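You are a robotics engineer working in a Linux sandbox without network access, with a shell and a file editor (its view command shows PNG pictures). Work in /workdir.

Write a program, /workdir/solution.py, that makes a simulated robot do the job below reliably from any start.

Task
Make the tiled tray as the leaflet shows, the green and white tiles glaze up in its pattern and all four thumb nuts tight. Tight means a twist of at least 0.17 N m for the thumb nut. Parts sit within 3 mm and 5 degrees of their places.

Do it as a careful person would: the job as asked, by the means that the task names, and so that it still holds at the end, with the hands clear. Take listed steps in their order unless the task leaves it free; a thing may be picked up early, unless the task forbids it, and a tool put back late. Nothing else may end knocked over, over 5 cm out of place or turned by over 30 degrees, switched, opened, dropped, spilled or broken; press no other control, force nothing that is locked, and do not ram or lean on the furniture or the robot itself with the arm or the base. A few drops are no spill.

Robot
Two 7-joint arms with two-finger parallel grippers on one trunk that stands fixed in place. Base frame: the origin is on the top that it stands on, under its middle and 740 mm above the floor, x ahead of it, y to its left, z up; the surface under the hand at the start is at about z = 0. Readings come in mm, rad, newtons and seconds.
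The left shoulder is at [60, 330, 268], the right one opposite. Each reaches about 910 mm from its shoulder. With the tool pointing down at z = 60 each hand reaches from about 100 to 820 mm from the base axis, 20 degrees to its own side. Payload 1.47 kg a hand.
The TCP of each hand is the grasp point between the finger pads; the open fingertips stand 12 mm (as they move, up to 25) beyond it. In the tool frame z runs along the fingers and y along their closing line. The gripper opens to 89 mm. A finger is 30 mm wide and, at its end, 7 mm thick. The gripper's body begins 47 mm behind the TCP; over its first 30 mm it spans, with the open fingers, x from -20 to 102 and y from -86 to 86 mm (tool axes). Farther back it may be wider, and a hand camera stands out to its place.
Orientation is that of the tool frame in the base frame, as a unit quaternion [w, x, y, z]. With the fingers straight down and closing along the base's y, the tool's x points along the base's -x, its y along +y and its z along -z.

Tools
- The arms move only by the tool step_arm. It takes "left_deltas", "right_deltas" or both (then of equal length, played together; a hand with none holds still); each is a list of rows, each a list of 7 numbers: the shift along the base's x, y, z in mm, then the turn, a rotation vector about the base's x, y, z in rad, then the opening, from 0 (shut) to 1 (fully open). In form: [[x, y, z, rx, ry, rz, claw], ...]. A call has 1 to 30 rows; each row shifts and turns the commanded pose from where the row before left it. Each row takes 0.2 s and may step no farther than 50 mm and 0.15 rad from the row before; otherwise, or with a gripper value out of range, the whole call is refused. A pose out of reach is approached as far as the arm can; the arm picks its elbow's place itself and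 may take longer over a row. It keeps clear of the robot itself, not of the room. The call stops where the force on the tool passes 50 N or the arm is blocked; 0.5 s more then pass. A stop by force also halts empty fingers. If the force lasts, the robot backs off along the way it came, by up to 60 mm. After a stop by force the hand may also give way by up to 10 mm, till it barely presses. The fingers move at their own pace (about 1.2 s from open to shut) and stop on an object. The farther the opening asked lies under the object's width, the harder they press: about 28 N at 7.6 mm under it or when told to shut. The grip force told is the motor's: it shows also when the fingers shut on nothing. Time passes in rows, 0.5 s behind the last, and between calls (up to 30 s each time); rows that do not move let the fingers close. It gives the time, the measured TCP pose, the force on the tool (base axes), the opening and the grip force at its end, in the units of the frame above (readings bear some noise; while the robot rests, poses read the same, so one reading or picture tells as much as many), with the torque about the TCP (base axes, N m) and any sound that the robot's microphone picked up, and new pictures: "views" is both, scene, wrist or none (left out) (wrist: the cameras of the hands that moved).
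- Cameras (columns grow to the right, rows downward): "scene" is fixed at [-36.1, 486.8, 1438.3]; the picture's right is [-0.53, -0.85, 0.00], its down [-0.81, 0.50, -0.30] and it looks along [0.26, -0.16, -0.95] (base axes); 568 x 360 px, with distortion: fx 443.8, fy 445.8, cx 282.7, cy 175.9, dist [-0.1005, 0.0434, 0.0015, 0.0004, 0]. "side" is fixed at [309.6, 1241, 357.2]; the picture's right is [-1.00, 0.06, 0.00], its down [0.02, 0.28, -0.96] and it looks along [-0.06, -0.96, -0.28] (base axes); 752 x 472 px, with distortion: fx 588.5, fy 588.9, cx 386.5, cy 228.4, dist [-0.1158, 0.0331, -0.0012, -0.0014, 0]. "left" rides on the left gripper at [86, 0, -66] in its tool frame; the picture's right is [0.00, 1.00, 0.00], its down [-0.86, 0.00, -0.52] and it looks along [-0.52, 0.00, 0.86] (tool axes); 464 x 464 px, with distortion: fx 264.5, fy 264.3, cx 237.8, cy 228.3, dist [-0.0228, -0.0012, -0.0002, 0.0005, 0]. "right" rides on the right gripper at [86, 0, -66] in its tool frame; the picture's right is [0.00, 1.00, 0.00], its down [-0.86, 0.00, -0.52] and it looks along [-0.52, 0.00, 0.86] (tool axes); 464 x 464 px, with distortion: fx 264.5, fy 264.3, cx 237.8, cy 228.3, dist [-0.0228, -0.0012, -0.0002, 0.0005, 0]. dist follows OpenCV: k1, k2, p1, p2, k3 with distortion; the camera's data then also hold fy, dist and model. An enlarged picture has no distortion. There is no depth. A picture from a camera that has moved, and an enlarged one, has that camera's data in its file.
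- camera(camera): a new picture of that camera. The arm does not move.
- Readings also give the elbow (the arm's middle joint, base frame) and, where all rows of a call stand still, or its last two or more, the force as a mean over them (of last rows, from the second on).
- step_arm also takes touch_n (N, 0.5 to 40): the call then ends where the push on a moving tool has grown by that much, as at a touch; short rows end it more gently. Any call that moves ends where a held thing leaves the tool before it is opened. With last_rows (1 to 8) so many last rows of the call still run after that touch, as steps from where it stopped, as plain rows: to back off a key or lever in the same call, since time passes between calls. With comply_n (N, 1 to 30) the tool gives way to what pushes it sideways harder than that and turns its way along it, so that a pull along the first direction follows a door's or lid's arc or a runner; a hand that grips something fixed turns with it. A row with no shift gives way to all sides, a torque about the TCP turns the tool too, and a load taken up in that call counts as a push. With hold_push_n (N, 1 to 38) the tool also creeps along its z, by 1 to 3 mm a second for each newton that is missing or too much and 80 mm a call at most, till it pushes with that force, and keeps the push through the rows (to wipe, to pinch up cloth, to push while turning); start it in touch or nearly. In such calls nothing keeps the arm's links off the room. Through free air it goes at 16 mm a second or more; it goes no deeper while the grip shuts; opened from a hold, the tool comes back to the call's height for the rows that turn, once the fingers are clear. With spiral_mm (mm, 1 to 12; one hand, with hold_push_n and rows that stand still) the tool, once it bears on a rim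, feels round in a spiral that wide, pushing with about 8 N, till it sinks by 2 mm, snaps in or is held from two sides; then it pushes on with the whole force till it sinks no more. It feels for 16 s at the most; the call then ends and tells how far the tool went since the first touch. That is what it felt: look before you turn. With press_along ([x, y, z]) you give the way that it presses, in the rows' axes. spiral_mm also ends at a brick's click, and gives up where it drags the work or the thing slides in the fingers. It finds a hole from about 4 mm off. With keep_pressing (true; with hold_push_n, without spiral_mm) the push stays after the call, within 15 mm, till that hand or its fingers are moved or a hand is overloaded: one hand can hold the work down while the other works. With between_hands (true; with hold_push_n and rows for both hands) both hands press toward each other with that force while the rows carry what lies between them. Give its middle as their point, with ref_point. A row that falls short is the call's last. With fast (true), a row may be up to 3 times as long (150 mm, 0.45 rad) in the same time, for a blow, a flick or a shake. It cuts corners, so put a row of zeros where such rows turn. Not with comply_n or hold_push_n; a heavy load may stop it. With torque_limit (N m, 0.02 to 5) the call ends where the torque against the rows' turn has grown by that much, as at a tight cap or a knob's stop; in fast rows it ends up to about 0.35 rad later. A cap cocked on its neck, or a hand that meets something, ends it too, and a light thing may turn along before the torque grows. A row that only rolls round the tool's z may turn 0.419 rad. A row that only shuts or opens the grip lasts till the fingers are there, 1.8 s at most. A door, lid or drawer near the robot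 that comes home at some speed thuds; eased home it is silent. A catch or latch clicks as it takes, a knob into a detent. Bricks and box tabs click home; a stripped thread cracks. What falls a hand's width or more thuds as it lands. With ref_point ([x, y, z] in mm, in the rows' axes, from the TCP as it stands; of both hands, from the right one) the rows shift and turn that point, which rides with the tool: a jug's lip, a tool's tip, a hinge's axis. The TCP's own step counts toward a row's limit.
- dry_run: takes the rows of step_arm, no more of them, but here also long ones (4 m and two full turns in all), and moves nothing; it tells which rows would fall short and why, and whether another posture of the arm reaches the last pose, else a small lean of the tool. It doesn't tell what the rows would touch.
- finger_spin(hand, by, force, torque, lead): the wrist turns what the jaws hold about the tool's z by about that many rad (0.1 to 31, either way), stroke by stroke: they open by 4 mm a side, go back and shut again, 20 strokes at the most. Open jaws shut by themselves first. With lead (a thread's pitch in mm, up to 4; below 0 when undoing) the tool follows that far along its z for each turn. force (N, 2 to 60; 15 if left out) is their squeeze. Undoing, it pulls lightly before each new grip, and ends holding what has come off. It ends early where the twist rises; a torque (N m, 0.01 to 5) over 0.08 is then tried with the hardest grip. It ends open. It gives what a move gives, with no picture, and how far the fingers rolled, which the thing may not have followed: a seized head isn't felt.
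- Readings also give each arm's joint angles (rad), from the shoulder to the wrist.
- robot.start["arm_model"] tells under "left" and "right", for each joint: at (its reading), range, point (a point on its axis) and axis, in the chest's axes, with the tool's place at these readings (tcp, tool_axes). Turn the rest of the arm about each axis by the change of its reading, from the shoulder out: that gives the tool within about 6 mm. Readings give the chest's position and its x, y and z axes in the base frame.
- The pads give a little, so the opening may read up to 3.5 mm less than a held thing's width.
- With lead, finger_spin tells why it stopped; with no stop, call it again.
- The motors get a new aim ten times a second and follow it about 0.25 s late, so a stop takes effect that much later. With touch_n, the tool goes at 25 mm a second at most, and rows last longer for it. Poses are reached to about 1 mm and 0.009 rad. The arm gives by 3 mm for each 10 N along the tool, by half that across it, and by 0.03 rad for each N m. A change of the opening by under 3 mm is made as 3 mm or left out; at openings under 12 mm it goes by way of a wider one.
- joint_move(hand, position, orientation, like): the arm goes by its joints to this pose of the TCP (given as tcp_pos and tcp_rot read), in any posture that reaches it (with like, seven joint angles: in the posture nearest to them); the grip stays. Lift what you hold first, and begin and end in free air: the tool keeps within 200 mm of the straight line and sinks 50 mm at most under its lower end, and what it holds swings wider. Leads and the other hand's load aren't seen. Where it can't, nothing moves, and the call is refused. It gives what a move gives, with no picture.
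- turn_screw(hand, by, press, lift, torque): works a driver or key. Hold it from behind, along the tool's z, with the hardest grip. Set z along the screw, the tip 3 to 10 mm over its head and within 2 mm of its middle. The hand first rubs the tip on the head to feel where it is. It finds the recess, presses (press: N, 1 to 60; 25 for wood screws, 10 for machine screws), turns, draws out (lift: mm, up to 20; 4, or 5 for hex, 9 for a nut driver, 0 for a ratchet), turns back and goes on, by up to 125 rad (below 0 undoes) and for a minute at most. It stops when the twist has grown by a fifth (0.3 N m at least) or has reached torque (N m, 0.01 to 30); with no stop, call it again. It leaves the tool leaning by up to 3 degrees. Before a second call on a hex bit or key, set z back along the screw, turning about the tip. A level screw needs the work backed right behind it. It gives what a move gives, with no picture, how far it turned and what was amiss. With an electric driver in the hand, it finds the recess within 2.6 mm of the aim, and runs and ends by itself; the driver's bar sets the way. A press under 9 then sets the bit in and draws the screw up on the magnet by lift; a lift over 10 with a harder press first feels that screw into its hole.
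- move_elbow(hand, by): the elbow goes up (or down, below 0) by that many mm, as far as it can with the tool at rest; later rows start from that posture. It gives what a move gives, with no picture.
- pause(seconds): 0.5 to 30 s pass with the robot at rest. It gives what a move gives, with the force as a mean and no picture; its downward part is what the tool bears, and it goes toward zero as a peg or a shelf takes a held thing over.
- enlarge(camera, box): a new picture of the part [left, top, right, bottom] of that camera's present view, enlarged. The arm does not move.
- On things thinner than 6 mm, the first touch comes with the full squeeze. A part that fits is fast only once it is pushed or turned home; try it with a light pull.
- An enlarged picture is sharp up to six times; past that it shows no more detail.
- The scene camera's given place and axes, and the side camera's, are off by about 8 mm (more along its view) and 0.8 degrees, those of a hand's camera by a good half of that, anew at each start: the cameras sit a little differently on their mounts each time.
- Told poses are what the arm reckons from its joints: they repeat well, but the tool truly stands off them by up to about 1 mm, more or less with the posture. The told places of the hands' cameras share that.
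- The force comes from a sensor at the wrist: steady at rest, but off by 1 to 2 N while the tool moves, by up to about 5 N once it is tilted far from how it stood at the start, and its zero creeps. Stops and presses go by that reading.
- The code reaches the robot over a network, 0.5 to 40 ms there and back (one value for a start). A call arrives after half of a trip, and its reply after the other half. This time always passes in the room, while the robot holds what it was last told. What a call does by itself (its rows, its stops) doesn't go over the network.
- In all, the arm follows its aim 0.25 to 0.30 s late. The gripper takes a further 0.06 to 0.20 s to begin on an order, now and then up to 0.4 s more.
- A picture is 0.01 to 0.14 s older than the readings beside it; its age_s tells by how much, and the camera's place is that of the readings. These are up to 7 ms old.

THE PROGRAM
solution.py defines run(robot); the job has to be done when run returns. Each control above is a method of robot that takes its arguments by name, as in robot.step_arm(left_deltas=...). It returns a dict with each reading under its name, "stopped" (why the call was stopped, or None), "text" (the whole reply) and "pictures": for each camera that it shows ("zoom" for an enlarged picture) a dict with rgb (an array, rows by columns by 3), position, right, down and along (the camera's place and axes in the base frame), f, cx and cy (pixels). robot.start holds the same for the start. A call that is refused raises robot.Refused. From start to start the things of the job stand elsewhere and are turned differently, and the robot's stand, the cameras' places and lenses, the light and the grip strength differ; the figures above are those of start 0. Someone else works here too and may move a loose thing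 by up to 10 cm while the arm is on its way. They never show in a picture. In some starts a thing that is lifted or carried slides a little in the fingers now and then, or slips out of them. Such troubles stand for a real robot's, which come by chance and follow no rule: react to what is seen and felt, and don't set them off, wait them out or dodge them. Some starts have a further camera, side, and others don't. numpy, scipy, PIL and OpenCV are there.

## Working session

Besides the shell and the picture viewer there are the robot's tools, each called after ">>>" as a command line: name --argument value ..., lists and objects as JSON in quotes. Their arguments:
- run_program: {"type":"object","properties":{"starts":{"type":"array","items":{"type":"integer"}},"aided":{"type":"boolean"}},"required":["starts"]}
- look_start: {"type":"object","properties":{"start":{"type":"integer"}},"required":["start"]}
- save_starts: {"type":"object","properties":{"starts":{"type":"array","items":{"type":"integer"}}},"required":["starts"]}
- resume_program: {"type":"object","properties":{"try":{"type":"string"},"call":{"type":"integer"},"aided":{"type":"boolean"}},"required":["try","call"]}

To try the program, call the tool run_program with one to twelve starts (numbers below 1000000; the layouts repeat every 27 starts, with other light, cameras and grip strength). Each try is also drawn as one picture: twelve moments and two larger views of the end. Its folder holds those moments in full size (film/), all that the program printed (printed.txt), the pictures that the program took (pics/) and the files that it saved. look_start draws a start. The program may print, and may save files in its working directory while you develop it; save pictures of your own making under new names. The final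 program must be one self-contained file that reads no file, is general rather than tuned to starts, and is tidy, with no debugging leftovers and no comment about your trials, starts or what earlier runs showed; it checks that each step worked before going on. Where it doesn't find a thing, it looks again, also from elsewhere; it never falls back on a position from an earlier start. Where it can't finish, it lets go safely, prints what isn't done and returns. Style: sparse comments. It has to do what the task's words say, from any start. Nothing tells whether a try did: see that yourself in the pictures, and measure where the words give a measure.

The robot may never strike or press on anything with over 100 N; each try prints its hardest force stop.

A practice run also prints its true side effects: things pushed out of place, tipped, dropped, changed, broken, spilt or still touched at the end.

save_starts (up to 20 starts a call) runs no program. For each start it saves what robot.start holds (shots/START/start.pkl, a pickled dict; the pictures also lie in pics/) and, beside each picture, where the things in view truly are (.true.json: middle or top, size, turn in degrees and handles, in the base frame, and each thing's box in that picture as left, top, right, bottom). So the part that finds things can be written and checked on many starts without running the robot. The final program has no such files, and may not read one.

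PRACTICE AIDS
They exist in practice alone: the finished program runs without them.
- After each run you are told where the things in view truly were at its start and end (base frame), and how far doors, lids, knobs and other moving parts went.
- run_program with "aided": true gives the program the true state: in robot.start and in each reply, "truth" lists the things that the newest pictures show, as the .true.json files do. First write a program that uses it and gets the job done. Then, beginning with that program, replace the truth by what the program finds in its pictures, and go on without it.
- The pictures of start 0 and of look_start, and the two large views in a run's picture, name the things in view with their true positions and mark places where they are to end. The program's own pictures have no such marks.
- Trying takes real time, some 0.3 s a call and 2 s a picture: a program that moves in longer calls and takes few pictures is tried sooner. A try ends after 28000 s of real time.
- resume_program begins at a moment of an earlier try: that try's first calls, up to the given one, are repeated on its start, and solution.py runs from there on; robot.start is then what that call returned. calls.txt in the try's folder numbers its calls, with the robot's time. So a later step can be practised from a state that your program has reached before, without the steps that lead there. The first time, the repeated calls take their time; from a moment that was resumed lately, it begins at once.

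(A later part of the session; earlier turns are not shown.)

View /workdir/dev/a.png

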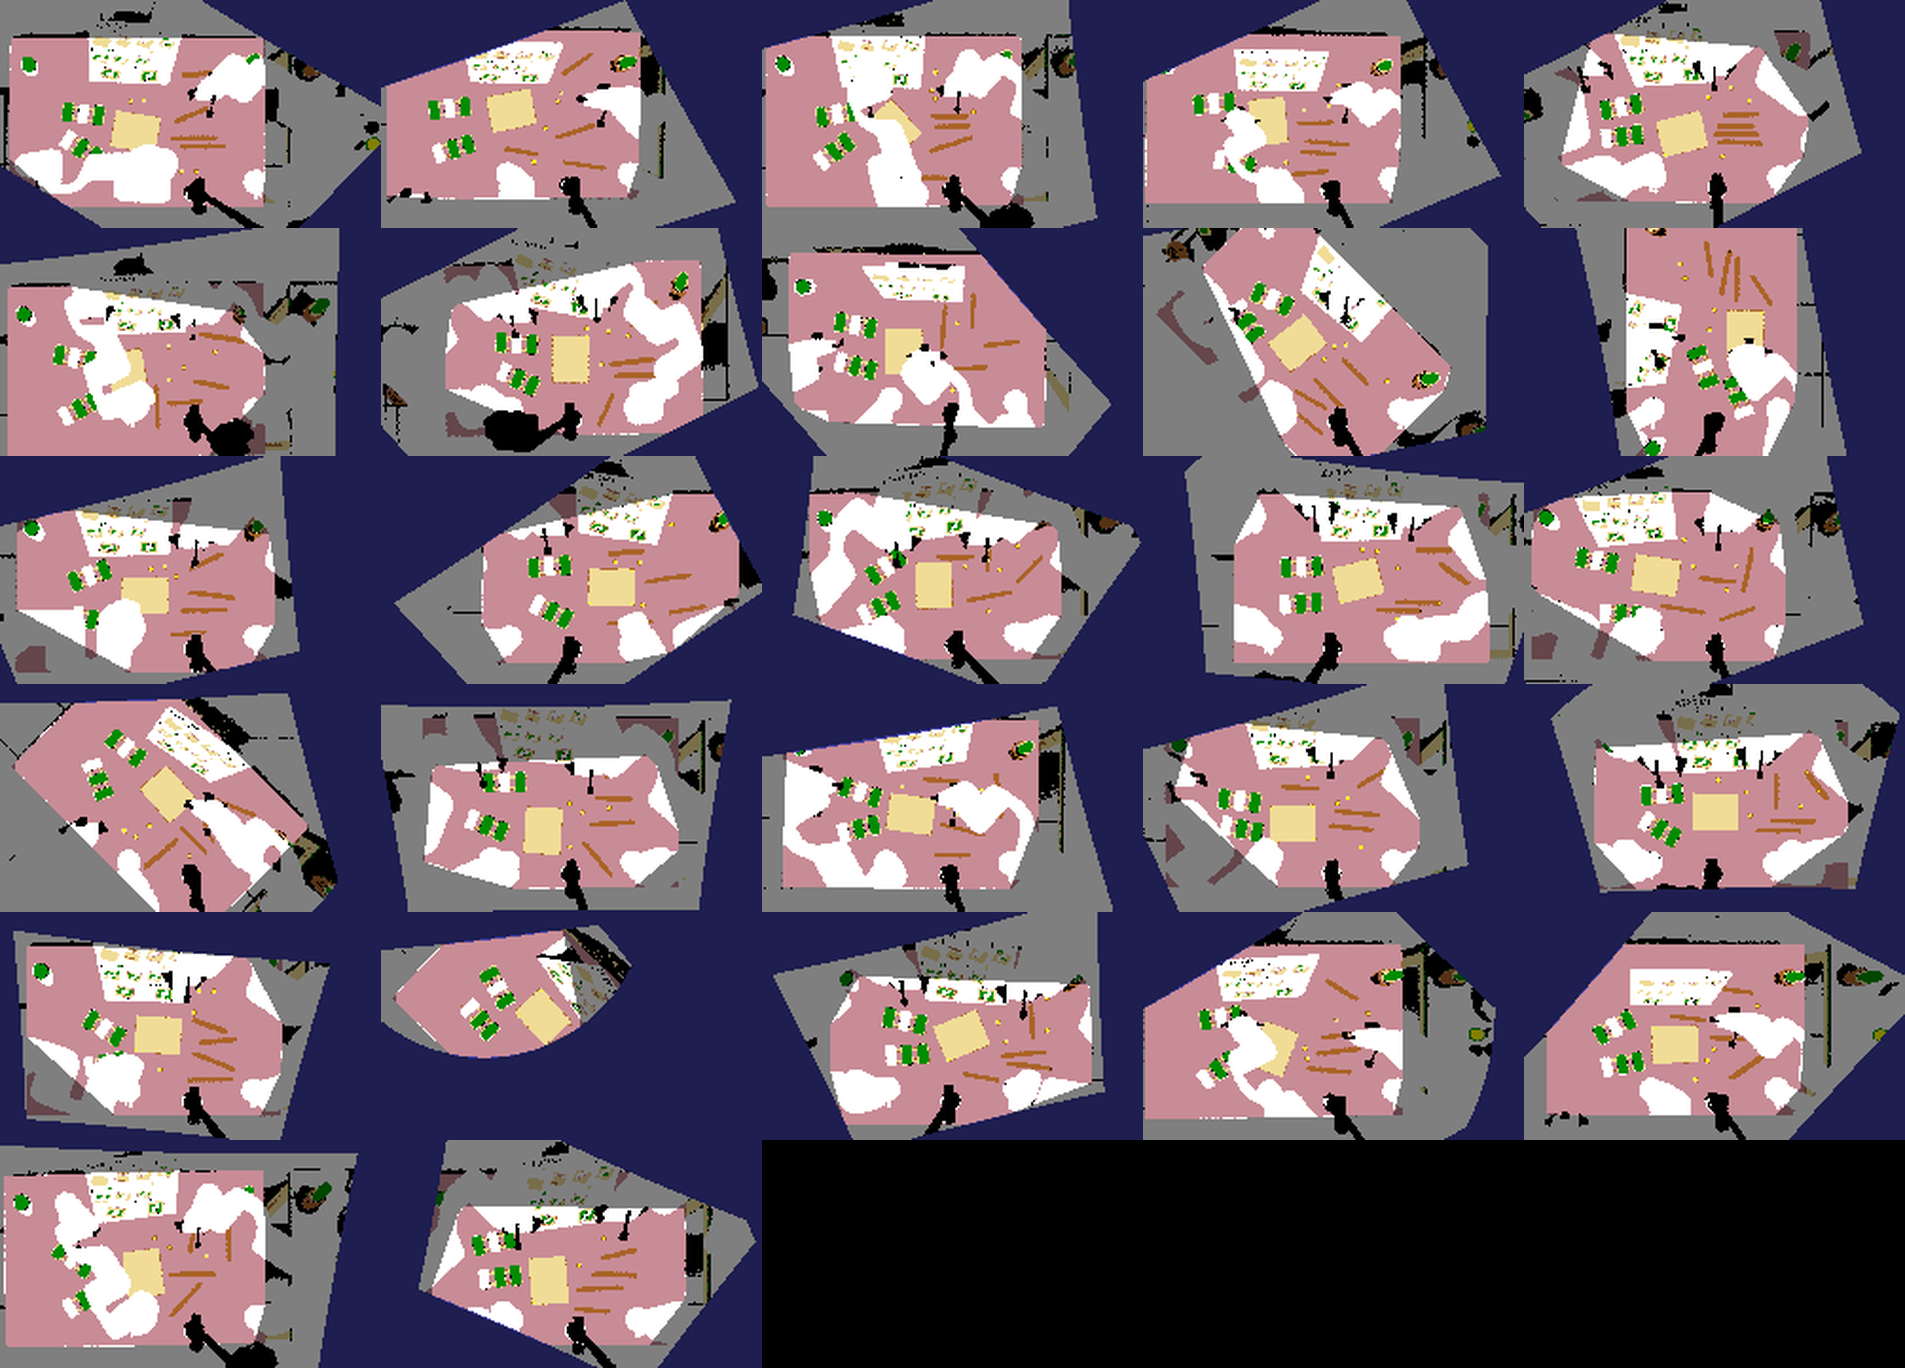

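```bash
cd /workdir && ls -la . src dev runs && cat dev/build.sh && cat src/a_vision.py
```

```text
.:
total 68
drwxr-xr-x  9 agent agent  4096 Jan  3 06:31 .
drwxr-xr-x 22 root  root   4096 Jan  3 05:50 ..
drwxr-xr-x  2 agent agent  4096 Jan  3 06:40 __pycache__
drwxr-xr-x  3 agent agent  4096 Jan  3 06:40 dev
drwxr-xr-x  2 agent agent  4096 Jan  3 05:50 pics
drwxr-xr-x 18 agent agent  4096 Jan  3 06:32 runs
drwxr-xr-x 29 agent agent  4096 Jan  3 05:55 shots
-rw-r--r--  1 agent agent 32362 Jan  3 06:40 solution.py
drwxr-xr-x  2 agent agent  4096 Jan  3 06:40 src
drwxr-xr-x  3 agent agent  4096 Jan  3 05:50 start0

dev:
total 9016
drwxr-xr-x 3 agent agent    4096 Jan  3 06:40 .
drwxr-xr-x 9 agent agent    4096 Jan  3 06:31 ..
-rw-r--r-- 1 agent agent     256 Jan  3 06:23 E13.npy
drwxr-xr-x 2 agent agent    4096 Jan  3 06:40 __pycache__
-rw-r--r-- 1 agent agent 1375242 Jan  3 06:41 a.png
-rwxr-xr-x 1 agent agent     244 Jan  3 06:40 build.sh
-rw-r--r-- 1 agent agent     476 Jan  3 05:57 cat.py
-rw-r--r-- 1 agent agent    1834 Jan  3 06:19 col.py
-rw-r--r-- 1 agent agent    2005 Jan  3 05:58 e1.py
-rw-r--r-- 1 agent agent    1152 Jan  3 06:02 e2.py
-rw-r--r-- 1 agent agent    1564 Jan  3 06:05 e3.py
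-rw-r--r-- 1 agent agent    3872 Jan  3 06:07 e4.py
-rw-r--r-- 1 agent agent    2399 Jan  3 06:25 e5.py
-rw-r--r-- 1 agent agent    4150 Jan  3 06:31 e6.py
-rw-r--r-- 1 agent agent    4200 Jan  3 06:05 fit0.py
-rw-r--r-- 1 agent agent    1456 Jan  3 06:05 kin0.py
-rw-r--r-- 1 agent agent    2102 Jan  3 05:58 lib0.py
-rw-r--r-- 1 agent agent    1888 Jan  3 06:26 lib1.py
-rw-r--r-- 1 agent agent 2562990 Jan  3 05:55 m0.png
-rw-r--r-- 1 agent agent 2559866 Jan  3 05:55 m1.png
-rw-r--r-- 1 agent agent 2585530 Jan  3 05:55 m2.png
-rw-r--r-- 1 agent agent     671 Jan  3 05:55 mont.py
-rw-r--r-- 1 agent agent     844 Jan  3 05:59 show.py
-rw-r--r-- 1 agent agent   32362 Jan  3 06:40 sol.py
-rw-r--r-- 1 agent agent     641 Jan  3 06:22 t1.py
-rw-r--r-- 1 agent agent    1293 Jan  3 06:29 t2.py
-rw-r--r-- 1 agent agent     850 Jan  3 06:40 t3.py
-rw-r--r-- 1 agent agent     539 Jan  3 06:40 t4.py
-rw-r--r-- 1 agent agent     716 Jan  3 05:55 truth.py
-rw-r--r-- 1 agent agent    1211 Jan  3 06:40 tv.py
-rw-r--r-- 1 agent agent       0 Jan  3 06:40 wrap.py

runs:
total 72
drwxr-xr-x 18 agent agent 4096 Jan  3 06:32 .
drwxr-xr-x  9 agent agent 4096 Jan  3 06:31 ..
drwxr-xr-x  3 agent agent 4096 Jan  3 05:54 002_start1
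drwxr-xr-x  4 agent agent 4096 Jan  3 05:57 004_start25
drwxr-xr-x  4 agent agent 4096 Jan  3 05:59 005_start13
drwxr-xr-x  4 agent agent 4096 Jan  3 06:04 006_start13
drwxr-xr-x  4 agent agent 4096 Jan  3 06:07 007_start13
drwxr-xr-x  4 agent agent 4096 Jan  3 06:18 008_start13
drwxr-xr-x  4 agent agent 4096 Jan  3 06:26 009_start23
drwxr-xr-x  4 agent agent 4096 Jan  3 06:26 009_start5
drwxr-xr-x  4 agent agent 4096 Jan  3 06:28 010_start23
drwxr-xr-x  4 agent agent 4096 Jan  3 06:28 010_start5
drwxr-xr-x  4 agent agent 4096 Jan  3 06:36 011_start12
drwxr-xr-x  4 agent agent 4096 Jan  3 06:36 011_start13
drwxr-xr-x  4 agent agent 4096 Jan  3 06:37 011_start16
drwxr-xr-x  4 agent agent 4096 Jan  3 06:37 011_start19
drwxr-xr-x  4 agent agent 4096 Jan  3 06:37 011_start22
drwxr-xr-x  4 agent agent 4096 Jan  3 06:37 011_start6

src:
total 44
drwxr-xr-x 2 agent agent  4096 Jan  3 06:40 .
drwxr-xr-x 9 agent agent  4096 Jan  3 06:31 ..
-rw-r--r-- 1 agent agent 20112 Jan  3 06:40 a_vision.py
-rw-r--r-- 1 agent agent  6632 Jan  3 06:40 b_arm.py
-rw-r--r-- 1 agent agent  5618 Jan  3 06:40 c_bench.py
#!/bin/bash
cd /workdir; cat src/[a-z]_*.py > dev/sol.py; python3 -m py_compile dev/sol.py || exit 1
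if [ "$1" = final ]; then cp dev/sol.py solution.py; else cat dev/sol.py dev/wrap.py "$@" > solution.py; fi; python3 -m py_compile solution.py
"""Assembles the tiled tray: long rails, white tiles, green tiles, short rails, thumb nuts.

Lengths are in mm, angles in rad, poses are 4x4 matrices in the base frame.
A part's frame has x along its length and its origin in the middle of its underside.
"""
import itertools
import time
from collections import namedtuple

import cv2
import numpy as np
from numpy.linalg import inv, norm
from scipy import ndimage
from scipy.spatial.transform import Rotation

PI = np.pi
RING = np.array([[np.cos(a), np.sin(a), 0] for a in np.arange(48) * PI / 24])

# ---------------------------------------------------------------- the kit

BOARD_TOP, RAIL_TOP, STUD_TOP, REST_TOP = 10, 30, 37, 12
STUDS = [(u, v) for u in (-111, 111) for v in (-86, 86)]
NUT_RADIUS, NUT_HEIGHT, NUT_COLLAR, NUT_BORE = 10.8, 16, 4, 3.1
BOXES = {
    'board': [(-120, -95, 0, 120, 95, BOARD_TOP)]
             + [(u - 3, v - 3, 0, u + 3, v + 3, STUD_TOP) for u, v in STUDS],
    'long rail': [(-120, -9, 0, 120, 9, 10), (-101.5, -9, 0, 101.5, 9, 20)],
    'short rail': [(-95, -9, 10, 95, 9, 20), (-76.5, -9, 0, 76.5, 9, 20)],
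    'white tile': [(-50, -24.5, 0, 50, 24.5, 9)],
    'green tile': [(-50, -24.5, 0, 50, 24.5, 9)],
    'thumb nut': [(-11, -6, 0, 11, 6, NUT_HEIGHT), (-6, -11, 0, 6, 11, NUT_HEIGHT)],
    'rest': [(-35, -36, 0, 35, 36, REST_TOP)],
}
KIT = {'long rail': 2, 'short rail': 2, 'white tile': 2, 'green tile': 4, 'thumb nut': 4}
OTHER, TABLE, PLY, WOOD, BRASS, GREEN, WHITE, UNSEEN = range(8)
MATERIAL = {'board': PLY, 'rest': PLY, 'long rail': WOOD, 'short rail': WOOD,
            'white tile': WHITE, 'green tile': GREEN, 'thumb nut': BRASS}
ROUNDING = {PLY: 0.6, WOOD: 0.6, WHITE: 1.2, GREEN: 1.2, BRASS: 1.5}


# ---------------------------------------------------------------- geometry

def pose(x=0.0, y=0.0, z=0.0, yaw=0.0):
    c, s = np.cos(yaw), np.sin(yaw)
    return np.array([[c, -s, 0, x], [s, c, 0, y], [0, 0, 1, z], [0, 0, 0, 1.0]])


def twist(six):
    T = np.eye(4)
    T[:3, :3] = cv2.Rodrigues(np.array(six[3:6], float))[0]
    T[:3, 3] = six[:3]
    return T


def apply(T, points):
    return np.asarray(points, float) @ T[:3, :3].T + T[:3, 3]


def yaw_of(T):
    return np.arctan2(-T[0, 1], T[1, 1])


def wrap(angle, period=2 * PI):
    return (angle + period / 2) % period - period / 2


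def unit(vectors):
    return vectors / np.maximum(norm(vectors, axis=-1, keepdims=True), 1e-9)


def difference(a, b):
    """Shift and rotation vector, in base axes, that lead from pose a to pose b."""
    turn = Rotation.from_matrix(b[:3, :3] @ a[:3, :3].T).as_rotvec()
    return np.r_[b[:3, 3] - a[:3, 3], turn]


def advanced(T, six):
    out = twist(six)
    out[:3, :3] = out[:3, :3] @ T[:3, :3]
    out[:3, 3] += T[:3, 3]
    return out


def box_points(boxes, step):
    """Points that fill the boxes, their corners included."""
    grids = [np.meshgrid(*[np.linspace(b[i], b[i + 3], int((b[i + 3] - b[i]) / step) + 2) for i in range(3)])
             for b in boxes]
    return np.vstack([np.stack(grid, -1).reshape(-1, 3) for grid in grids])


def tip_reach(opening):
    """How far the fingertips stand beyond the TCP; the fingers swing on links."""
    return np.sqrt(55 ** 2 - (opening / 2 - 8.9) ** 2) - 29.6


def finger_boxes(opening):
    y, z = opening / 2, tip_reach(opening)
    one = [(-15, y, z - 17, 15, y + 7, z), (-16, y, z - 42, 16, y + 13, z - 17),
           (-19, y + 2, z - 60, 19, y + 27, z - 38), (-19, min(y + 2, 14), -72, 19, y + 42, z - 54)]
    return one + [(a, -e, c, d, -b, f) for a, b, c, d, e, f in one]


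class Part:
    def __init__(self, kind, T):
        self.kind, self.T = kind, T
        self.material = MATERIAL[kind]
        self.boxes = np.array(BOXES[kind], float)
        self.body = self.boxes[:1] if kind == 'board' else self.boxes
        self.size = self.body[:, 3:].max(0) - self.body[:, :3].min(0)

    @property
    def centre(self):
        return apply(self.T, [0, 0, self.size[2] / 2])

    def points(self, step):
        return apply(self.T, box_points(self.body, step))

    def distance(self, points):
        """Signed distance of points from the part."""
        p = apply(inv(self.T), points)[..., None, :]
        d = np.maximum(self.boxes[:, :3] - p, p - self.boxes[:, 3:])
        return (norm(np.maximum(d, 0), axis=-1) + np.minimum(d.max(-1), 0)).min(-1)

    def hit(self, eye, points):
        """Where the rays from the eye enter the part: 1 at the points, inf for a miss."""
        back = inv(self.T)
        origin = apply(back, eye)
        ray = (apply(back, points) - origin)[:, None] + 1e-9
        a, b = (self.boxes[:, :3] - origin) / ray, (self.boxes[:, 3:] - origin) / ray
        near, far = np.minimum(a, b).max(-1), np.maximum(a, b).min(-1)
        return np.where(near < far, near, np.inf).min(-1)

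    def outline(self, eye):
        """Points of the silhouette in the part's frame, with tangents and outward normals."""
        eye, r = apply(inv(self.T), eye), ROUNDING[self.material]
        rows = []
        if self.material == BRASS:
            for z, side in ((NUT_COLLAR + r, -1), (NUT_HEIGHT - r, 1)):
                p = RING * (NUT_RADIUS - r) + [0, 0, z]
                on = (((eye - p) * RING).sum(1) > 0) != (side * (eye[2] - z) > 0)
                rows.append(np.c_[p, np.cross([0, 0, 1], RING), RING + [0, 0, side]][on])
        else:
            for box, a in itertools.product(self.body, range(3)):
                ends, b, c = {-1: box[:3] + r, 1: box[3:] - r}, (a + 1) % 3, (a + 2) % 3
                n = int(5 + (box[a + 3] - box[a]) / 5)
                for sb, sc in itertools.product((-1, 1), repeat=2):
                    if (sb * (eye[b] - ends[sb][b]) > 0) != (sc * (eye[c] - ends[sc][c]) > 0):
                        edge = np.zeros((n, 9))
                        edge[:, a] = np.linspace(ends[-1][a] + 1.5, ends[1][a] - 1.5, n)
                        edge[:, [b, c, 3 + a, 6 + b, 6 + c]] = ends[sb][b], ends[sc][c], 1, sb, sc
                        rows.append(edge[1::3] if a == 2 else edge)
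        p, tangent, away = np.split(np.vstack(rows), 3, axis=1)
        out = unit(np.cross(tangent, p - eye))
        out *= np.sign((out * away).sum(1, keepdims=True))
        return p + r * out, tangent, out


def bore_outline():
    return RING[::2] * NUT_BORE + [0, 0, NUT_HEIGHT], np.cross([0, 0, 1], RING[::2]), -RING[::2]


# ---------------------------------------------------------------- pictures

def chroma(rgb):
    """Log ratios red to green and green to blue, and log brightness."""
    log = np.log(rgb + 8)
    return np.stack([log[..., 0] - log[..., 1], log[..., 1] - log[..., 2], log[..., 1]], -1)


def table_colour(colours, last):
    a, b, light = np.moveaxis(colours, -1, 0)
    if last is None:
        pink = (a > 0.08) & (a < 0.45) & (abs(b) < 0.2) & (a - b > 0.05)
    else:
        pink = np.hypot(a - last[0], b - last[1]) < 0.08
    pink &= light > 4.2
    if pink.mean() > 0.08:
        return np.median(colours[pink], 0)
    return np.array([0.23, 0.03, 5.0]) if last is None else last


def materials(colours):
    """The material of each pixel, from its colour relative to the table's."""
    a, b, light = np.moveaxis(colours, -1, 0)
    return np.select(
        [(a < -0.33) & (b > 0.02),
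         (b > 0.57) | ((b > 0.46) & (a < -0.02)),
         (b > 0.13) & (a < 0.3) & (a > 0.22 * b - 0.07),
         (b > 0.13) & (a < 0.3),
         (a < -0.125) & (light > -0.25),
         (abs(a) < 0.125) & (b > -0.13) & (light > -1.1)],
        [GREEN, BRASS, WOOD, PLY, WHITE, TABLE], OTHER).astype(np.uint8)


def camera_pose(picture):
    u, _, v = np.linalg.svd(np.array([picture[k] for k in ('right', 'down', 'along')], float).T)
    T = pose(*picture['position'])
    T[:3, :3] = u @ v
    return T


class View:
    def __init__(self, picture, error=np.eye(4), table=None):
        self.told = camera_pose(picture)
        self.T = self.told @ error
        self.focal = np.array([picture['f'], picture.get('fy', picture['f'])])
        self.middle = np.array([picture['cx'], picture['cy']]) - 0.5
        self.lens = picture.get('dist', np.zeros(5))
        self.rgb = cv2.GaussianBlur(np.asarray(picture['rgb'], np.float32), (0, 0), 0.6)
        colours = chroma(self.rgb)
        self.table = table_colour(colours, table)
        self.labels = materials(colours - self.table)
        self.labels[[0, 1, -2, -1]] = self.labels[:, [0, 1, -2, -1]] = UNSEEN
        self.tool, self.load = None, None

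    @property
    def eye(self):
        return self.T[:3, 3]

    def hide_fingers(self, opening, margin):
        for box in finger_boxes(opening):
            corners = box_points([box + np.repeat([-margin, margin], 3)], 1000)
            hull = cv2.convexHull(self.project(apply(self.tool, corners)).round().astype(np.int32))
            cv2.fillConvexPoly(self.labels, hull, UNSEEN)

    def project(self, points):
        q = (np.asarray(points) - self.eye) @ self.T[:3, :3]
        depth = np.maximum(q[..., 2], 1.0)
        x, y = q[..., 0] / depth, q[..., 1] / depth
        r2 = np.minimum(x * x + y * y, 2.5)
        k1, k2, p1, p2, k3 = self.lens
        gain = 1 + r2 * (k1 + r2 * (k2 + r2 * k3)) + 2 * (p1 * y.clip(-2, 2) + p2 * x.clip(-2, 2))
        return np.stack([x * gain + p2 * r2, y * gain + p1 * r2], -1) * self.focal + self.middle

    def label(self, pixels, image=None):
        at = np.rint(np.clip(pixels, 0, np.array(self.labels.shape[::-1]) - 1)).astype(int)
        return (self.labels if image is None else image)[at[..., 1], at[..., 0]]

    def label_at(self, points):
        return self.label(self.project(points))


def likeness(labels, material):
    """1 where the labels show that material, less for those that it is mistaken for."""
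    table = np.zeros(UNSEEN + 1)
    table[material] = 1
    for other, value in {BRASS: {WOOD: 0.7, PLY: 0.5}, WOOD: {BRASS: 0.8, PLY: 0.4},
                         PLY: {WOOD: 0.6, BRASS: 0.6, WHITE: 0.5}, GREEN: {WHITE: 0.3}}.get(material, {}).items():
        table[other] = value
    return table[labels]


# ---------------------------------------------------------------- fitting shapes to edges

Edges = namedtuple('Edges', 'view points pixels normals found weights tangents share')
Fit = namedtuple('Fit', 'support share spread')


def find_edges(view, part, others, reach):
    """Looks across the part's visible silhouette, reach mm to either side, for its edge."""
    local, tangent, out = part.outline(view.eye)
    rim = len(local)
    if part.material == BRASS and reach < 4 and norm(part.centre - view.eye) < 230:
        local, tangent, out = (np.vstack(pair) for pair in zip((local, tangent, out), bore_outline()))
    points, beside = apply(part.T, local), apply(part.T, local + 0.9 * out)
    pixels = view.project(points)
    along = unit(view.project(apply(part.T, local + 0.2 * tangent)) - pixels)
    normals = np.c_[-along[:, 1], along[:, 0]]
    scale = ((view.project(beside) - pixels) * normals).sum(1) / 0.9
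    normals *= np.sign(scale)[:, None]
    visible = (view.label(pixels + 3 * normals) != UNSEEN) & (view.label(pixels - 3 * normals) != UNSEEN)
    real = np.isinf(part.hit(view.eye, beside)) | (part.material == BRASS)
    for other in others:
        if other is not part and other.kind != 'rest':
            depth = other.hit(view.eye, beside)
            visible &= depth > (1.25 if other.material == part.material else 0.997)
    keep = visible & real
    points, pixels, along, normals = points[keep], pixels[keep], along[keep], normals[keep]
    share = keep.sum() / max(real.sum(), 1)
    if not keep.any():
        return Edges(view, points, pixels, normals, keep[keep], scale[keep], tangent[keep], share)

    bore = np.flatnonzero(keep) >= rim
    span = np.clip(reach * abs(scale[keep]), 2.5, 60)[:, None]
    offsets = np.arange(-int(2 * span.max()) - 10, int(2 * span.max()) + 11) / 2
    line = pixels[:, None] + offsets[:, None] * normals[:, None]
    profile = sum(cv2.remap(view.rgb, (line + k * along[:, None]).astype(np.float32), None, cv2.INTER_LINEAR,
                            borderMode=cv2.BORDER_REPLICATE) for k in (-1, 0, 1)) / 3
    labels = view.label(line)
    like = likeness(labels, part.material)
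    like[bore] = profile[bore, :, 1] > 0.55 * profile[bore, :, 1].max(1, keepdims=True)
    like = ndimage.uniform_filter1d(like, 7, axis=1)
    inner, outer = like[:, 5:-15], like[:, 15:-5]
    colours = chroma(profile) * [1.5, 1.5, 0.8]
    if part.material == GREEN:  # as dark as the joints between tiles, so only its hue tells it from them
        profile = colours = profile @ [[-0.0125], [0.025], [-0.0125]]
    step = norm(colours[:, 7:-13] - colours[:, 13:-7], axis=2)
    offsets = offsets[10:-10]
    score = step / (step + 0.3) * (0.15 + inner) * (1.15 - outer) * (1 - 0.4 * (offsets / span) ** 2)
    hidden = ndimage.maximum_filter1d(labels, 9, axis=1)[:, 10:-10] == UNSEEN
    score[(abs(offsets) > span) | hidden] = 0
    best, rows = score.argmax(1), np.arange(len(points))

    window = profile[rows[:, None], best[:, None] + np.arange(5, 16)]
    slope = np.einsum('ijk,ik->ij', np.diff(window, axis=1), window[:, -1] - window[:, 0]).clip(0) ** 2
    fine = slope @ (np.arange(10) / 2 - 2.25) / np.maximum(slope.sum(1), 1e-6)
    found = (score[rows, best] > 0.07) & (step[rows, best] > 0.1)
    weights = np.where(points[:, 2] > part.centre[2], 1.0, 0.4)
    return Edges(view, points, pixels + (offsets[best] + fine)[:, None] * normals, normals,
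                 found, weights, tangent[keep], share)


def misfit(edges, motion=np.eye(4)):
    return np.concatenate([((e.view.project(apply(motion, e.points)) - e.pixels) * e.normals).sum(1)
                           for e in edges])


def solve(residual, x, sigma, edges, reach):
    """Robust Gauss-Newton with a prior around zero; gives x and its covariance."""
    trust = np.concatenate([e.found * e.weights for e in edges])
    prior = np.diag(1 / sigma ** 2)
    for scale in np.geomspace(max(2 * reach, 1), max(reach / 4, 0.6), 4):
        r = residual(x)
        jacobian = np.stack([(residual(x + d) - r) / 1e-5 for d in np.eye(len(x)) * 1e-5], 1)
        step = np.zeros(len(x))
        for _ in range(4):
            weighted = jacobian.T * trust / (1 + ((r + jacobian @ step) / (2 * scale)) ** 2) ** 2
            covariance = inv(weighted @ jacobian + prior)
            step = -covariance @ (weighted @ r + prior @ x)
        x = x + step
    return x, covariance


def reaches(first):
    return [r for r in (24, 12, 6, 3) if r <= first] + [1.2, 1.2]


def fit(views, parts, others, sigma, reach):
    """Moves the parts as one body onto their edges; sigma is its freedom in the first part's axes."""
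    frame = parts[0].T @ pose(z=parts[0].size[2] / 2)
    back, before = inv(frame), [p.T for p in parts]
    x, sigma = np.zeros(6), np.array(sigma, float)
    for r in reaches(reach):
        undo = frame @ inv(twist(x)) @ back
        edges = [find_edges(v, p, [*parts, *others, *([v.load] if v.load else [])], r)
                 for v in views for p in parts]
        x, covariance = solve(lambda y: misfit(edges, frame @ twist(y) @ back @ undo), x, sigma, edges, r)
        for p, T in zip(parts, before):
            p.T = frame @ twist(x) @ back @ T
    slack = np.concatenate([np.maximum(1.3, 0.6 * e.view.focal[0] / norm(e.points - e.view.eye, axis=1))
                            for e in edges])
    good = np.concatenate([e.found for e in edges]) & (abs(misfit(edges, frame @ twist(x) @ back @ undo)) < slack)
    tangents = abs(np.vstack([e.tangents for e in edges]))
    groups = [tangents[:, 0] > 0.7, tangents[:, 1] > 0.7] if len(parts) == 1 else [tangents[:, 2] < 0.7]
    support = min([good[g].mean() for g in groups if g.sum() > 3], default=0.0)
    return Fit(support, np.mean([e.share for e in edges]), np.sqrt(covariance.diagonal()[:2].max()))


def fit_mount(views, board):
    """Finds how a hand camera truly sits on its mount, from several views of the board."""
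    start, x = board.T, np.zeros(9)
    sigma = np.array([8, 8, 8, 0.012, 0.012, 0.012, 30, 30, 0.2])

    def place(y):
        for v in views:
            v.T = v.told @ twist(y)
        return start @ pose(y[6], y[7], 0, y[8])

    for r in [24] + reaches(24):
        undo = inv(board.T)
        edges = [find_edges(v, board, [], r) for v in views]
        x, _ = solve(lambda y: misfit(edges, place(y) @ undo), x, sigma, edges, r)
        board.T = place(x)
    support = min(np.sum(e.found & (abs(misfit([e], board.T @ undo)) < 1.0)) / max(len(e.found), 30) for e in edges)
    return twist(x), support


def colour_match(view, part, others):
    """How well the part's inside has its colour, and how much of its surroundings is table."""
    grid = box_points([np.r_[-0.36 * part.size[:2], 0, 0.36 * part.size[:2], 0]], 6)
    points = apply(part.T, grid + [0, 0, part.size[2] * 0.7])
    labels = view.label_at(points)
    seen = labels != UNSEEN
    for other in others:
        if other is not part and other.kind != 'rest':
            seen &= other.hit(view.eye, points) > 0.98
    local, _, out = part.outline(view.eye)
    around = view.label_at(apply(part.T, local + 7 * out))
    inside = likeness(labels[seen], part.material).sum() / max(seen.sum(), 1)
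    return inside, np.sum(around == TABLE) / max(np.sum(around != UNSEEN), 1)


def lying(z_play=0.5):
    return [15, 15, z_play, 0.002, 0.002, 0.2]


def blobs(view, labels, heights, step=2.0):
    """Rectangles (pose, length, width) round the places that show those labels at all the heights."""
    radius = min(1.5 * view.eye[2], 520)
    axis = np.arange(-radius, radius, step)
    x, y = np.meshgrid(axis + view.eye[0], axis + view.eye[1])
    mask = np.all([np.isin(view.label_at(np.dstack([x, y, 0 * x + z])), labels) for z in heights], 0)
    mask = cv2.morphologyEx(ndimage.binary_fill_holes(mask).astype(np.uint8), cv2.MORPH_OPEN, np.ones((3, 3)))
    for contour in cv2.findContours(mask, cv2.RETR_EXTERNAL, cv2.CHAIN_APPROX_NONE)[0]:
        (cx, cy), (a, b), angle = cv2.minAreaRect(contour)
        yaw = np.radians(angle if a > b else angle + 90)
        yield pose(x[0, 0] + cx * step, y[0, 0] + cy * step, 0, yaw), (max(a, b) + 1) * step, (min(a, b) + 1) * step


def candidates(view):
    for T, length, width in blobs(view, (WOOD, BRASS), (5, 10, 15)):
        if 150 < length < 275 and 10 < width < 38:
            yield [Part(kind, T) for kind in ('long rail', 'short rail')]
    for T, length, width in blobs(view, (WOOD, BRASS, PLY), (9,)):
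        if length < 48 and 16 < width < 32:
            yield [Part('thumb nut', T)]
    for kind in ('white tile', 'green tile'):
        for T, length, width in blobs(view, (MATERIAL[kind],), (REST_TOP + 4, REST_TOP + 8)):
            if 80 < length < 122 and 36 < width < 68:
                yield [Part(kind, T @ pose(z=REST_TOP))]


def lying_freedom(part):
    return lying(6 if 'tile' in part.kind else 0.5)


def discover(view, known):
    """Parts that lie flat in the picture and aren't among the known ones."""
    new = []
    for options in candidates(view):
        if any(p.kind != 'rest' and p.distance(options[0].centre) < 6 for p in known + new):
            continue
        rated = []
        for part in options:
            result = fit([view], [part], known, lying_freedom(part), 6)
            inside, on_table = colour_match(view, part, known)
            if result.support > 0.7 and result.share > 0.7 and result.spread < 3 and inside > 0.72 and on_table > 0.4:
                rated.append((result.support + inside, part))
        if rated:
            new.append(max(rated, key=lambda item: item[0])[1])
    return new


def discover_board(view):
    for T, length, width in blobs(view, (PLY,), (BOARD_TOP,)):
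        if 200 < length < 280 and 150 < width < 230:
            for turn in (0, PI / 2):
                board = Part('board', T @ pose(yaw=turn))
                if fit([view], [board], [], [20, 20, 10, 0.02, 0.02, 0.2], 24).support > 0.6:
                    return Part('board', pose(*board.T[:2, 3], 0, yaw_of(board.T)))
    return None
```

```bash
cd /workdir && cat src/b_arm.py && cat src/c_bench.py
```

```text
# ---------------------------------------------------------------- one arm

UPPER_ARM, FOREARM, WRIST_OFFSET, HAND_LENGTH, FULL_GAP = 297.7, 351.2, 76, 247, 88.8
DOWN = np.diag([-1.0, 1, -1, 1])


class Mishap(Exception):
    """Something went wrong that another attempt may put right."""


def tool_pose(x, y, z, yaw):
    """Fingers straight down, with the camera on the side opposite to yaw."""
    return pose(x, y, z, yaw) @ DOWN


def raised(T, height):
    return pose(z=height) @ T


def tilt_of(T):
    return np.arccos(min(abs(T[2, 2]), 1))


class Arm:
    def __init__(self, robot, name):
        self.robot, self.name, self.reply = robot, name, robot.start
        model = robot.start['arm_model'][name]
        self.shoulder = np.add(model['point'][0], robot.start['chest position'])
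        self.sense = np.sign(model['axis'][0][2])
        self.T, self.gap = self.measured(), FULL_GAP
        self.mount = inv(self.T) @ camera_pose(robot.start['pictures'][name])
        self.error, self.calibrated, self.table = np.eye(4), False, None
        self.load, self.grasp = None, None

    def reading(self, key):
        return np.array(self.reply[f'{self.name}_{key}'], float)

    def measured(self):
        T = pose(*self.reading('tcp_pos'))
        T[:3, :3] = Rotation.from_quat(np.roll(self.reading('tcp_rot'), -1)).as_matrix()
        return T

    def polar(self, T):
        """Radius and bearing from the shoulder, height, roll of the wrist, and lean about the tool's x and y."""
        x, y = T[:2, 3] - self.shoulder[:2]
        bearing = np.arctan2(y, x)
        return np.array([np.hypot(x, y), bearing, T[2, 3], wrap(yaw_of(T) - bearing - PI),
                         -np.arcsin(T[2, 1]), np.arctan2(T[2, 0], -T[2, 2])])

    def from_polar(self, radius, bearing, z, roll, lean_x=0.0, lean_y=0.0):
        x, y = self.shoulder[:2] + radius * np.array([np.cos(bearing), np.sin(bearing)])
        return tool_pose(x, y, z, bearing + roll + PI) @ twist([0, 0, 0, lean_x, 0, 0]) @ twist([0, 0, 0, 0, lean_y, 0])

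    def present_polar(self):
        polar, joint = self.polar(self.T), -self.sense * self.reading('joint angles')[6]
        polar[3] = joint + wrap(polar[3] - joint)
        return polar

    def joints(self, T):
        """Shoulder, elbow and wrist for that pose of the tool, with the elbow up."""
        flange = T[:3, 3] - HAND_LENGTH * T[:3, 2]
        outward = unit((flange - self.shoulder) * [1, 1, 0])
        wrist = flange - WRIST_OFFSET * unit(outward - outward @ T[:3, 2] * T[:3, 2])
        span = max(norm(wrist - self.shoulder), 1)
        rise = (np.arcsin((wrist[2] - self.shoulder[2]) / span)
                + np.arccos(np.clip((UPPER_ARM ** 2 + span ** 2 - FOREARM ** 2) / (2 * UPPER_ARM * span), -1, 1)))
        elbow = self.shoulder + UPPER_ARM * (np.cos(rise) * outward + [0, 0, np.sin(rise)])
        return self.shoulder, elbow, wrist

    def skeleton(self, T):
        joints = [*self.joints(T), *apply(T, [[0, 0, -HAND_LENGTH], [0, 0, -40], [60, 0, -70]])]
        return np.vstack([np.linspace(a, b, 5) for a, b in zip(joints, joints[1:])])

    def follow(self, poses, gaps=None, **options):
        """Runs a row for each pose; False if the touch or twist that was asked for ended the move."""
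        gaps = gaps or [self.gap] * len(poses)
        for first in range(0, len(poses), 30):
            way = [self.T, *poses[first:first + 30]]
            rows = [[*difference(a, b).tolist(), min(float(gap) / FULL_GAP, 1.0)]
                    for a, b, gap in zip(way, way[1:], gaps[first:])]
            self.reply = self.robot.step_arm(**{f'{self.name}_deltas': rows}, **options)
            stop, real = self.reply['stopped'] or '', self.measured()
            self.T, self.gap = way[-1], gaps[-1]
            if "row's line" in stop and 'touch_n' in options:
                line = difference(way[0], way[-1])
                share = difference(way[0], real)[:3] @ line[:3] / max(line[:3] @ line[:3], 1e-6)
                self.T = advanced(way[0], line * np.clip(share, 0, 1))
                return False
            miss = norm(difference(self.T, real) * [1, 1, 1, 100, 100, 100])
            short = any(key.startswith(f'{self.name} hand o') for key in self.reply)
            if stop or short or (miss > 3 and norm(self.reading('contact_force')) < 1.5):
                self.T = real
            if 'left the tool' in stop:
                raise Mishap('the part slipped out of the fingers')
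            if (stop and not options) or (not stop and miss > 10):
                raise Mishap(f'the {self.name} hand did not get to its aim')
            if stop:
                return False
        return True

    def line(self, target, step=25.0, turn=0.14, **options):
        six = difference(self.T, target)
        count = int(max(norm(six[:3]) / step, norm(six[3:]) / turn)) + 1
        return self.follow([advanced(self.T, six * (i + 1) / count) for i in range(count)], **options)

    def touch(self, target, beyond, step, force=2.0):
        """Goes along the fingers to the target and beyond till it touches; gives how far it stayed short."""
        end = target @ pose(z=beyond)
        for _ in range(2):
            self.line(end, step, touch_n=force)
            short = -(inv(target) @ self.measured())[2, 3]
            if short < 2:
                break
        return short

    def grip(self, gap):
        if gap != self.gap:
            self.follow([self.T], [gap])
        return self.reading('opening')

    def holds(self):
        return self.load is not None and self.reading('opening') > self.gap + 3 and self.reading('grasp_force') > 4

    def raise_elbow(self):
        self.reply = self.robot.move_elbow(hand=self.name, by=200)

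    def spin(self, angle, torque):
        """Turns a nut on by one stroke; True once it takes that torque."""
        self.reply = self.robot.finger_spin(hand=self.name, by=angle, lead=1.0, torque=torque)
        self.T, self.gap = self.measured(), float(self.reading('opening'))
        return 'torque asked for' in (self.reply['stopped'] or '')

    def view_of(self, picture):
        view = View(picture, self.error, self.table)
        self.table, view.tool, view.load = view.table, view.told @ inv(self.mount), self.load
        view.hide_fingers(self.reading('opening'), 1.5 if self.calibrated else 8)
        if self.load:
            self.load.T = view.tool @ self.grasp
        return view

    def look(self):
        time.sleep(0.3)  # the arm lags its aim, and a picture is a little old
        return self.view_of(self.robot.camera(camera=self.name)['pictures'][self.name])


# ---------------------------------------------------------------- what is known of the table

VOXEL, CELL, HEADROOM = 20, 10, 275
CORNER = np.array([-400, -1100, 30])


class Bench:
    """The parts, the table's top as last seen, and the space that the cameras have seen to be empty."""

    def __init__(self):
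        self.voxels = np.mgrid[-400:1201:VOXEL, -1100:1101:VOXEL, 30:311:VOXEL].transpose(1, 2, 3, 0)
        self.cells = np.mgrid[-400:1201:CELL, -1100:1101:CELL, 8:9].transpose(1, 2, 3, 0)[:, :, 0]
        self.empty = np.zeros(self.voxels.shape[:3], bool)
        self.depth = np.zeros(self.voxels.shape[:3])
        self.seen = np.full(self.cells.shape[:2], UNSEEN, np.uint8)
        self.top = np.zeros(self.cells.shape[:2], bool)
        self.board, self.placed, self.loose, self.rests = None, {}, [], []

    @property
    def tray(self):
        return [self.board, *self.placed.values()] if self.board else []

    @property
    def parts(self):
        return self.tray + self.loose + self.rests

    def lying(self, kind):
        return [p for p in self.loose if p.kind == kind]

    def chart(self, view, margin=8):
        """Enters what the view shows; space is empty where the table or a known part shows behind it."""
        clear = cv2.morphologyEx((view.labels == TABLE).astype(np.uint8), cv2.MORPH_OPEN, np.ones((5, 5)))
        labels, steep = view.label_at(self.cells), norm((self.cells - view.eye)[..., :2], axis=-1) < 1.2 * view.eye[2]
        np.copyto(self.seen, labels, where=steep & (labels != UNSEEN))
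        regions, _ = ndimage.label(ndimage.binary_opening(self.seen == TABLE, np.ones((4, 4))))
        large = (np.bincount(regions.ravel()) > 250)[regions] & (regions > 0)
        if large.any():
            hull = cv2.convexHull(np.argwhere(large | self.top)[:, ::-1].astype(np.int32))
            self.top = cv2.fillConvexPoly(np.zeros_like(self.seen), hull, 1) > 0

        for part in self.parts:
            corners = apply(part.T, box_points(part.boxes + np.array([-1, -1, 0, 1, 1, 0]) * margin, 1000))
            cv2.fillConvexPoly(clear, cv2.convexHull(view.project(corners).round().astype(np.int32)), 1)
        clear = cv2.morphologyEx(clear, cv2.MORPH_CLOSE, np.ones((11, 11))) * (view.labels != UNSEEN)
        self.empty |= view.label(view.project(self.voxels), clear) > 0
        empty = (self.empty | (self.voxels[..., 2] > HEADROOM)) & self.top[::2, ::2, None]
        self.depth = VOXEL * np.where(empty, 0.5 - ndimage.distance_transform_edt(empty),
                                      ndimage.distance_transform_edt(~empty) - 0.5)

    def hazard(self, points):
        """How deep the points go into space that isn't known to be empty; below zero if they stay out."""
        return ndimage.map_coordinates(self.depth, ((points - CORNER) / VOXEL).T, order=1, mode='nearest').max()

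    def bare(self, points):
        at = np.clip(np.rint((points[:, :2] - CORNER[:2]) / CELL), 0, np.array(self.seen.shape) - 1).astype(int)
        return np.mean((self.seen == TABLE)[at[:, 0], at[:, 1]] & self.top[at[:, 0], at[:, 1]])

    def refresh(self, view):
        """Brings the loose parts up to date; gives those that the view has shown clearly."""
        sure = []
        for part in list(self.loose):
            if view.label_at(part.centre) == UNSEEN or norm(part.centre[:2] - view.eye[:2]) > 1.1 * view.eye[2]:
                continue
            others = [p for p in self.parts if p is not part]
            trial = Part(part.kind, part.T)
            result = fit([view], [trial], others, lying_freedom(part), 6)
            if result.support > 0.7 and result.spread < 2 and colour_match(view, trial, others)[0] > 0.7:
                part.T = trial.T
                sure.append(part)
            elif result.share > 0.5 and colour_match(view, part, others)[0] < 0.35:
                self.loose.remove(part)
        for part in discover(view, self.tray + sure):
            self.loose = [p for p in self.loose if p in sure or p.distance(part.points(10)).min() > 0] + [part]
            sure.append(part)
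            if 'tile' in part.kind and part.T[2, 3] > REST_TOP / 2 and clearance(part.centre[None], self.tray) > 15:
                self.rests.append(Part('rest', pose(*part.T[:2, 3], 0, yaw_of(part.T))))
        return sure

    def track(self, views):
        """Measures the board with its rails anew; False if the views don't show enough of them."""
        frame = [p for p in self.tray if p.material in (PLY, WOOD)]
        others = [p for p in self.parts if p not in frame]
        for reach in (3, 12):
            trial = [Part(p.kind, p.T) for p in frame]
            result = fit(views, trial, others, lying(2), reach)
            if result.support > 0.72 and result.spread < 1:
                self.move_tray(pose(*trial[0].T[:3, 3], yaw_of(trial[0].T)))
                return True
        return False

    def move_tray(self, T):
        motion = T @ inv(self.board.T)
        for part in self.tray:
            part.T = motion @ part.T

    def leads(self, kind):
        """For each cell, how much it promises a part of that kind that isn't known yet."""
        promise = (8 * likeness(self.seen, MATERIAL[kind]) + 0.3 * (self.seen != TABLE)) * self.top
        for part in self.parts:
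            promise[self.top] *= part.distance(self.cells[self.top]) > 20
        return promise


def clearance(points, parts):
    middle = points.mean(0)
    radius = norm(points - middle, axis=1).max() + 60
    return min([p.distance(points).min() for p in parts if norm(p.centre - middle) < radius + norm(p.size) / 2] + [60])
```

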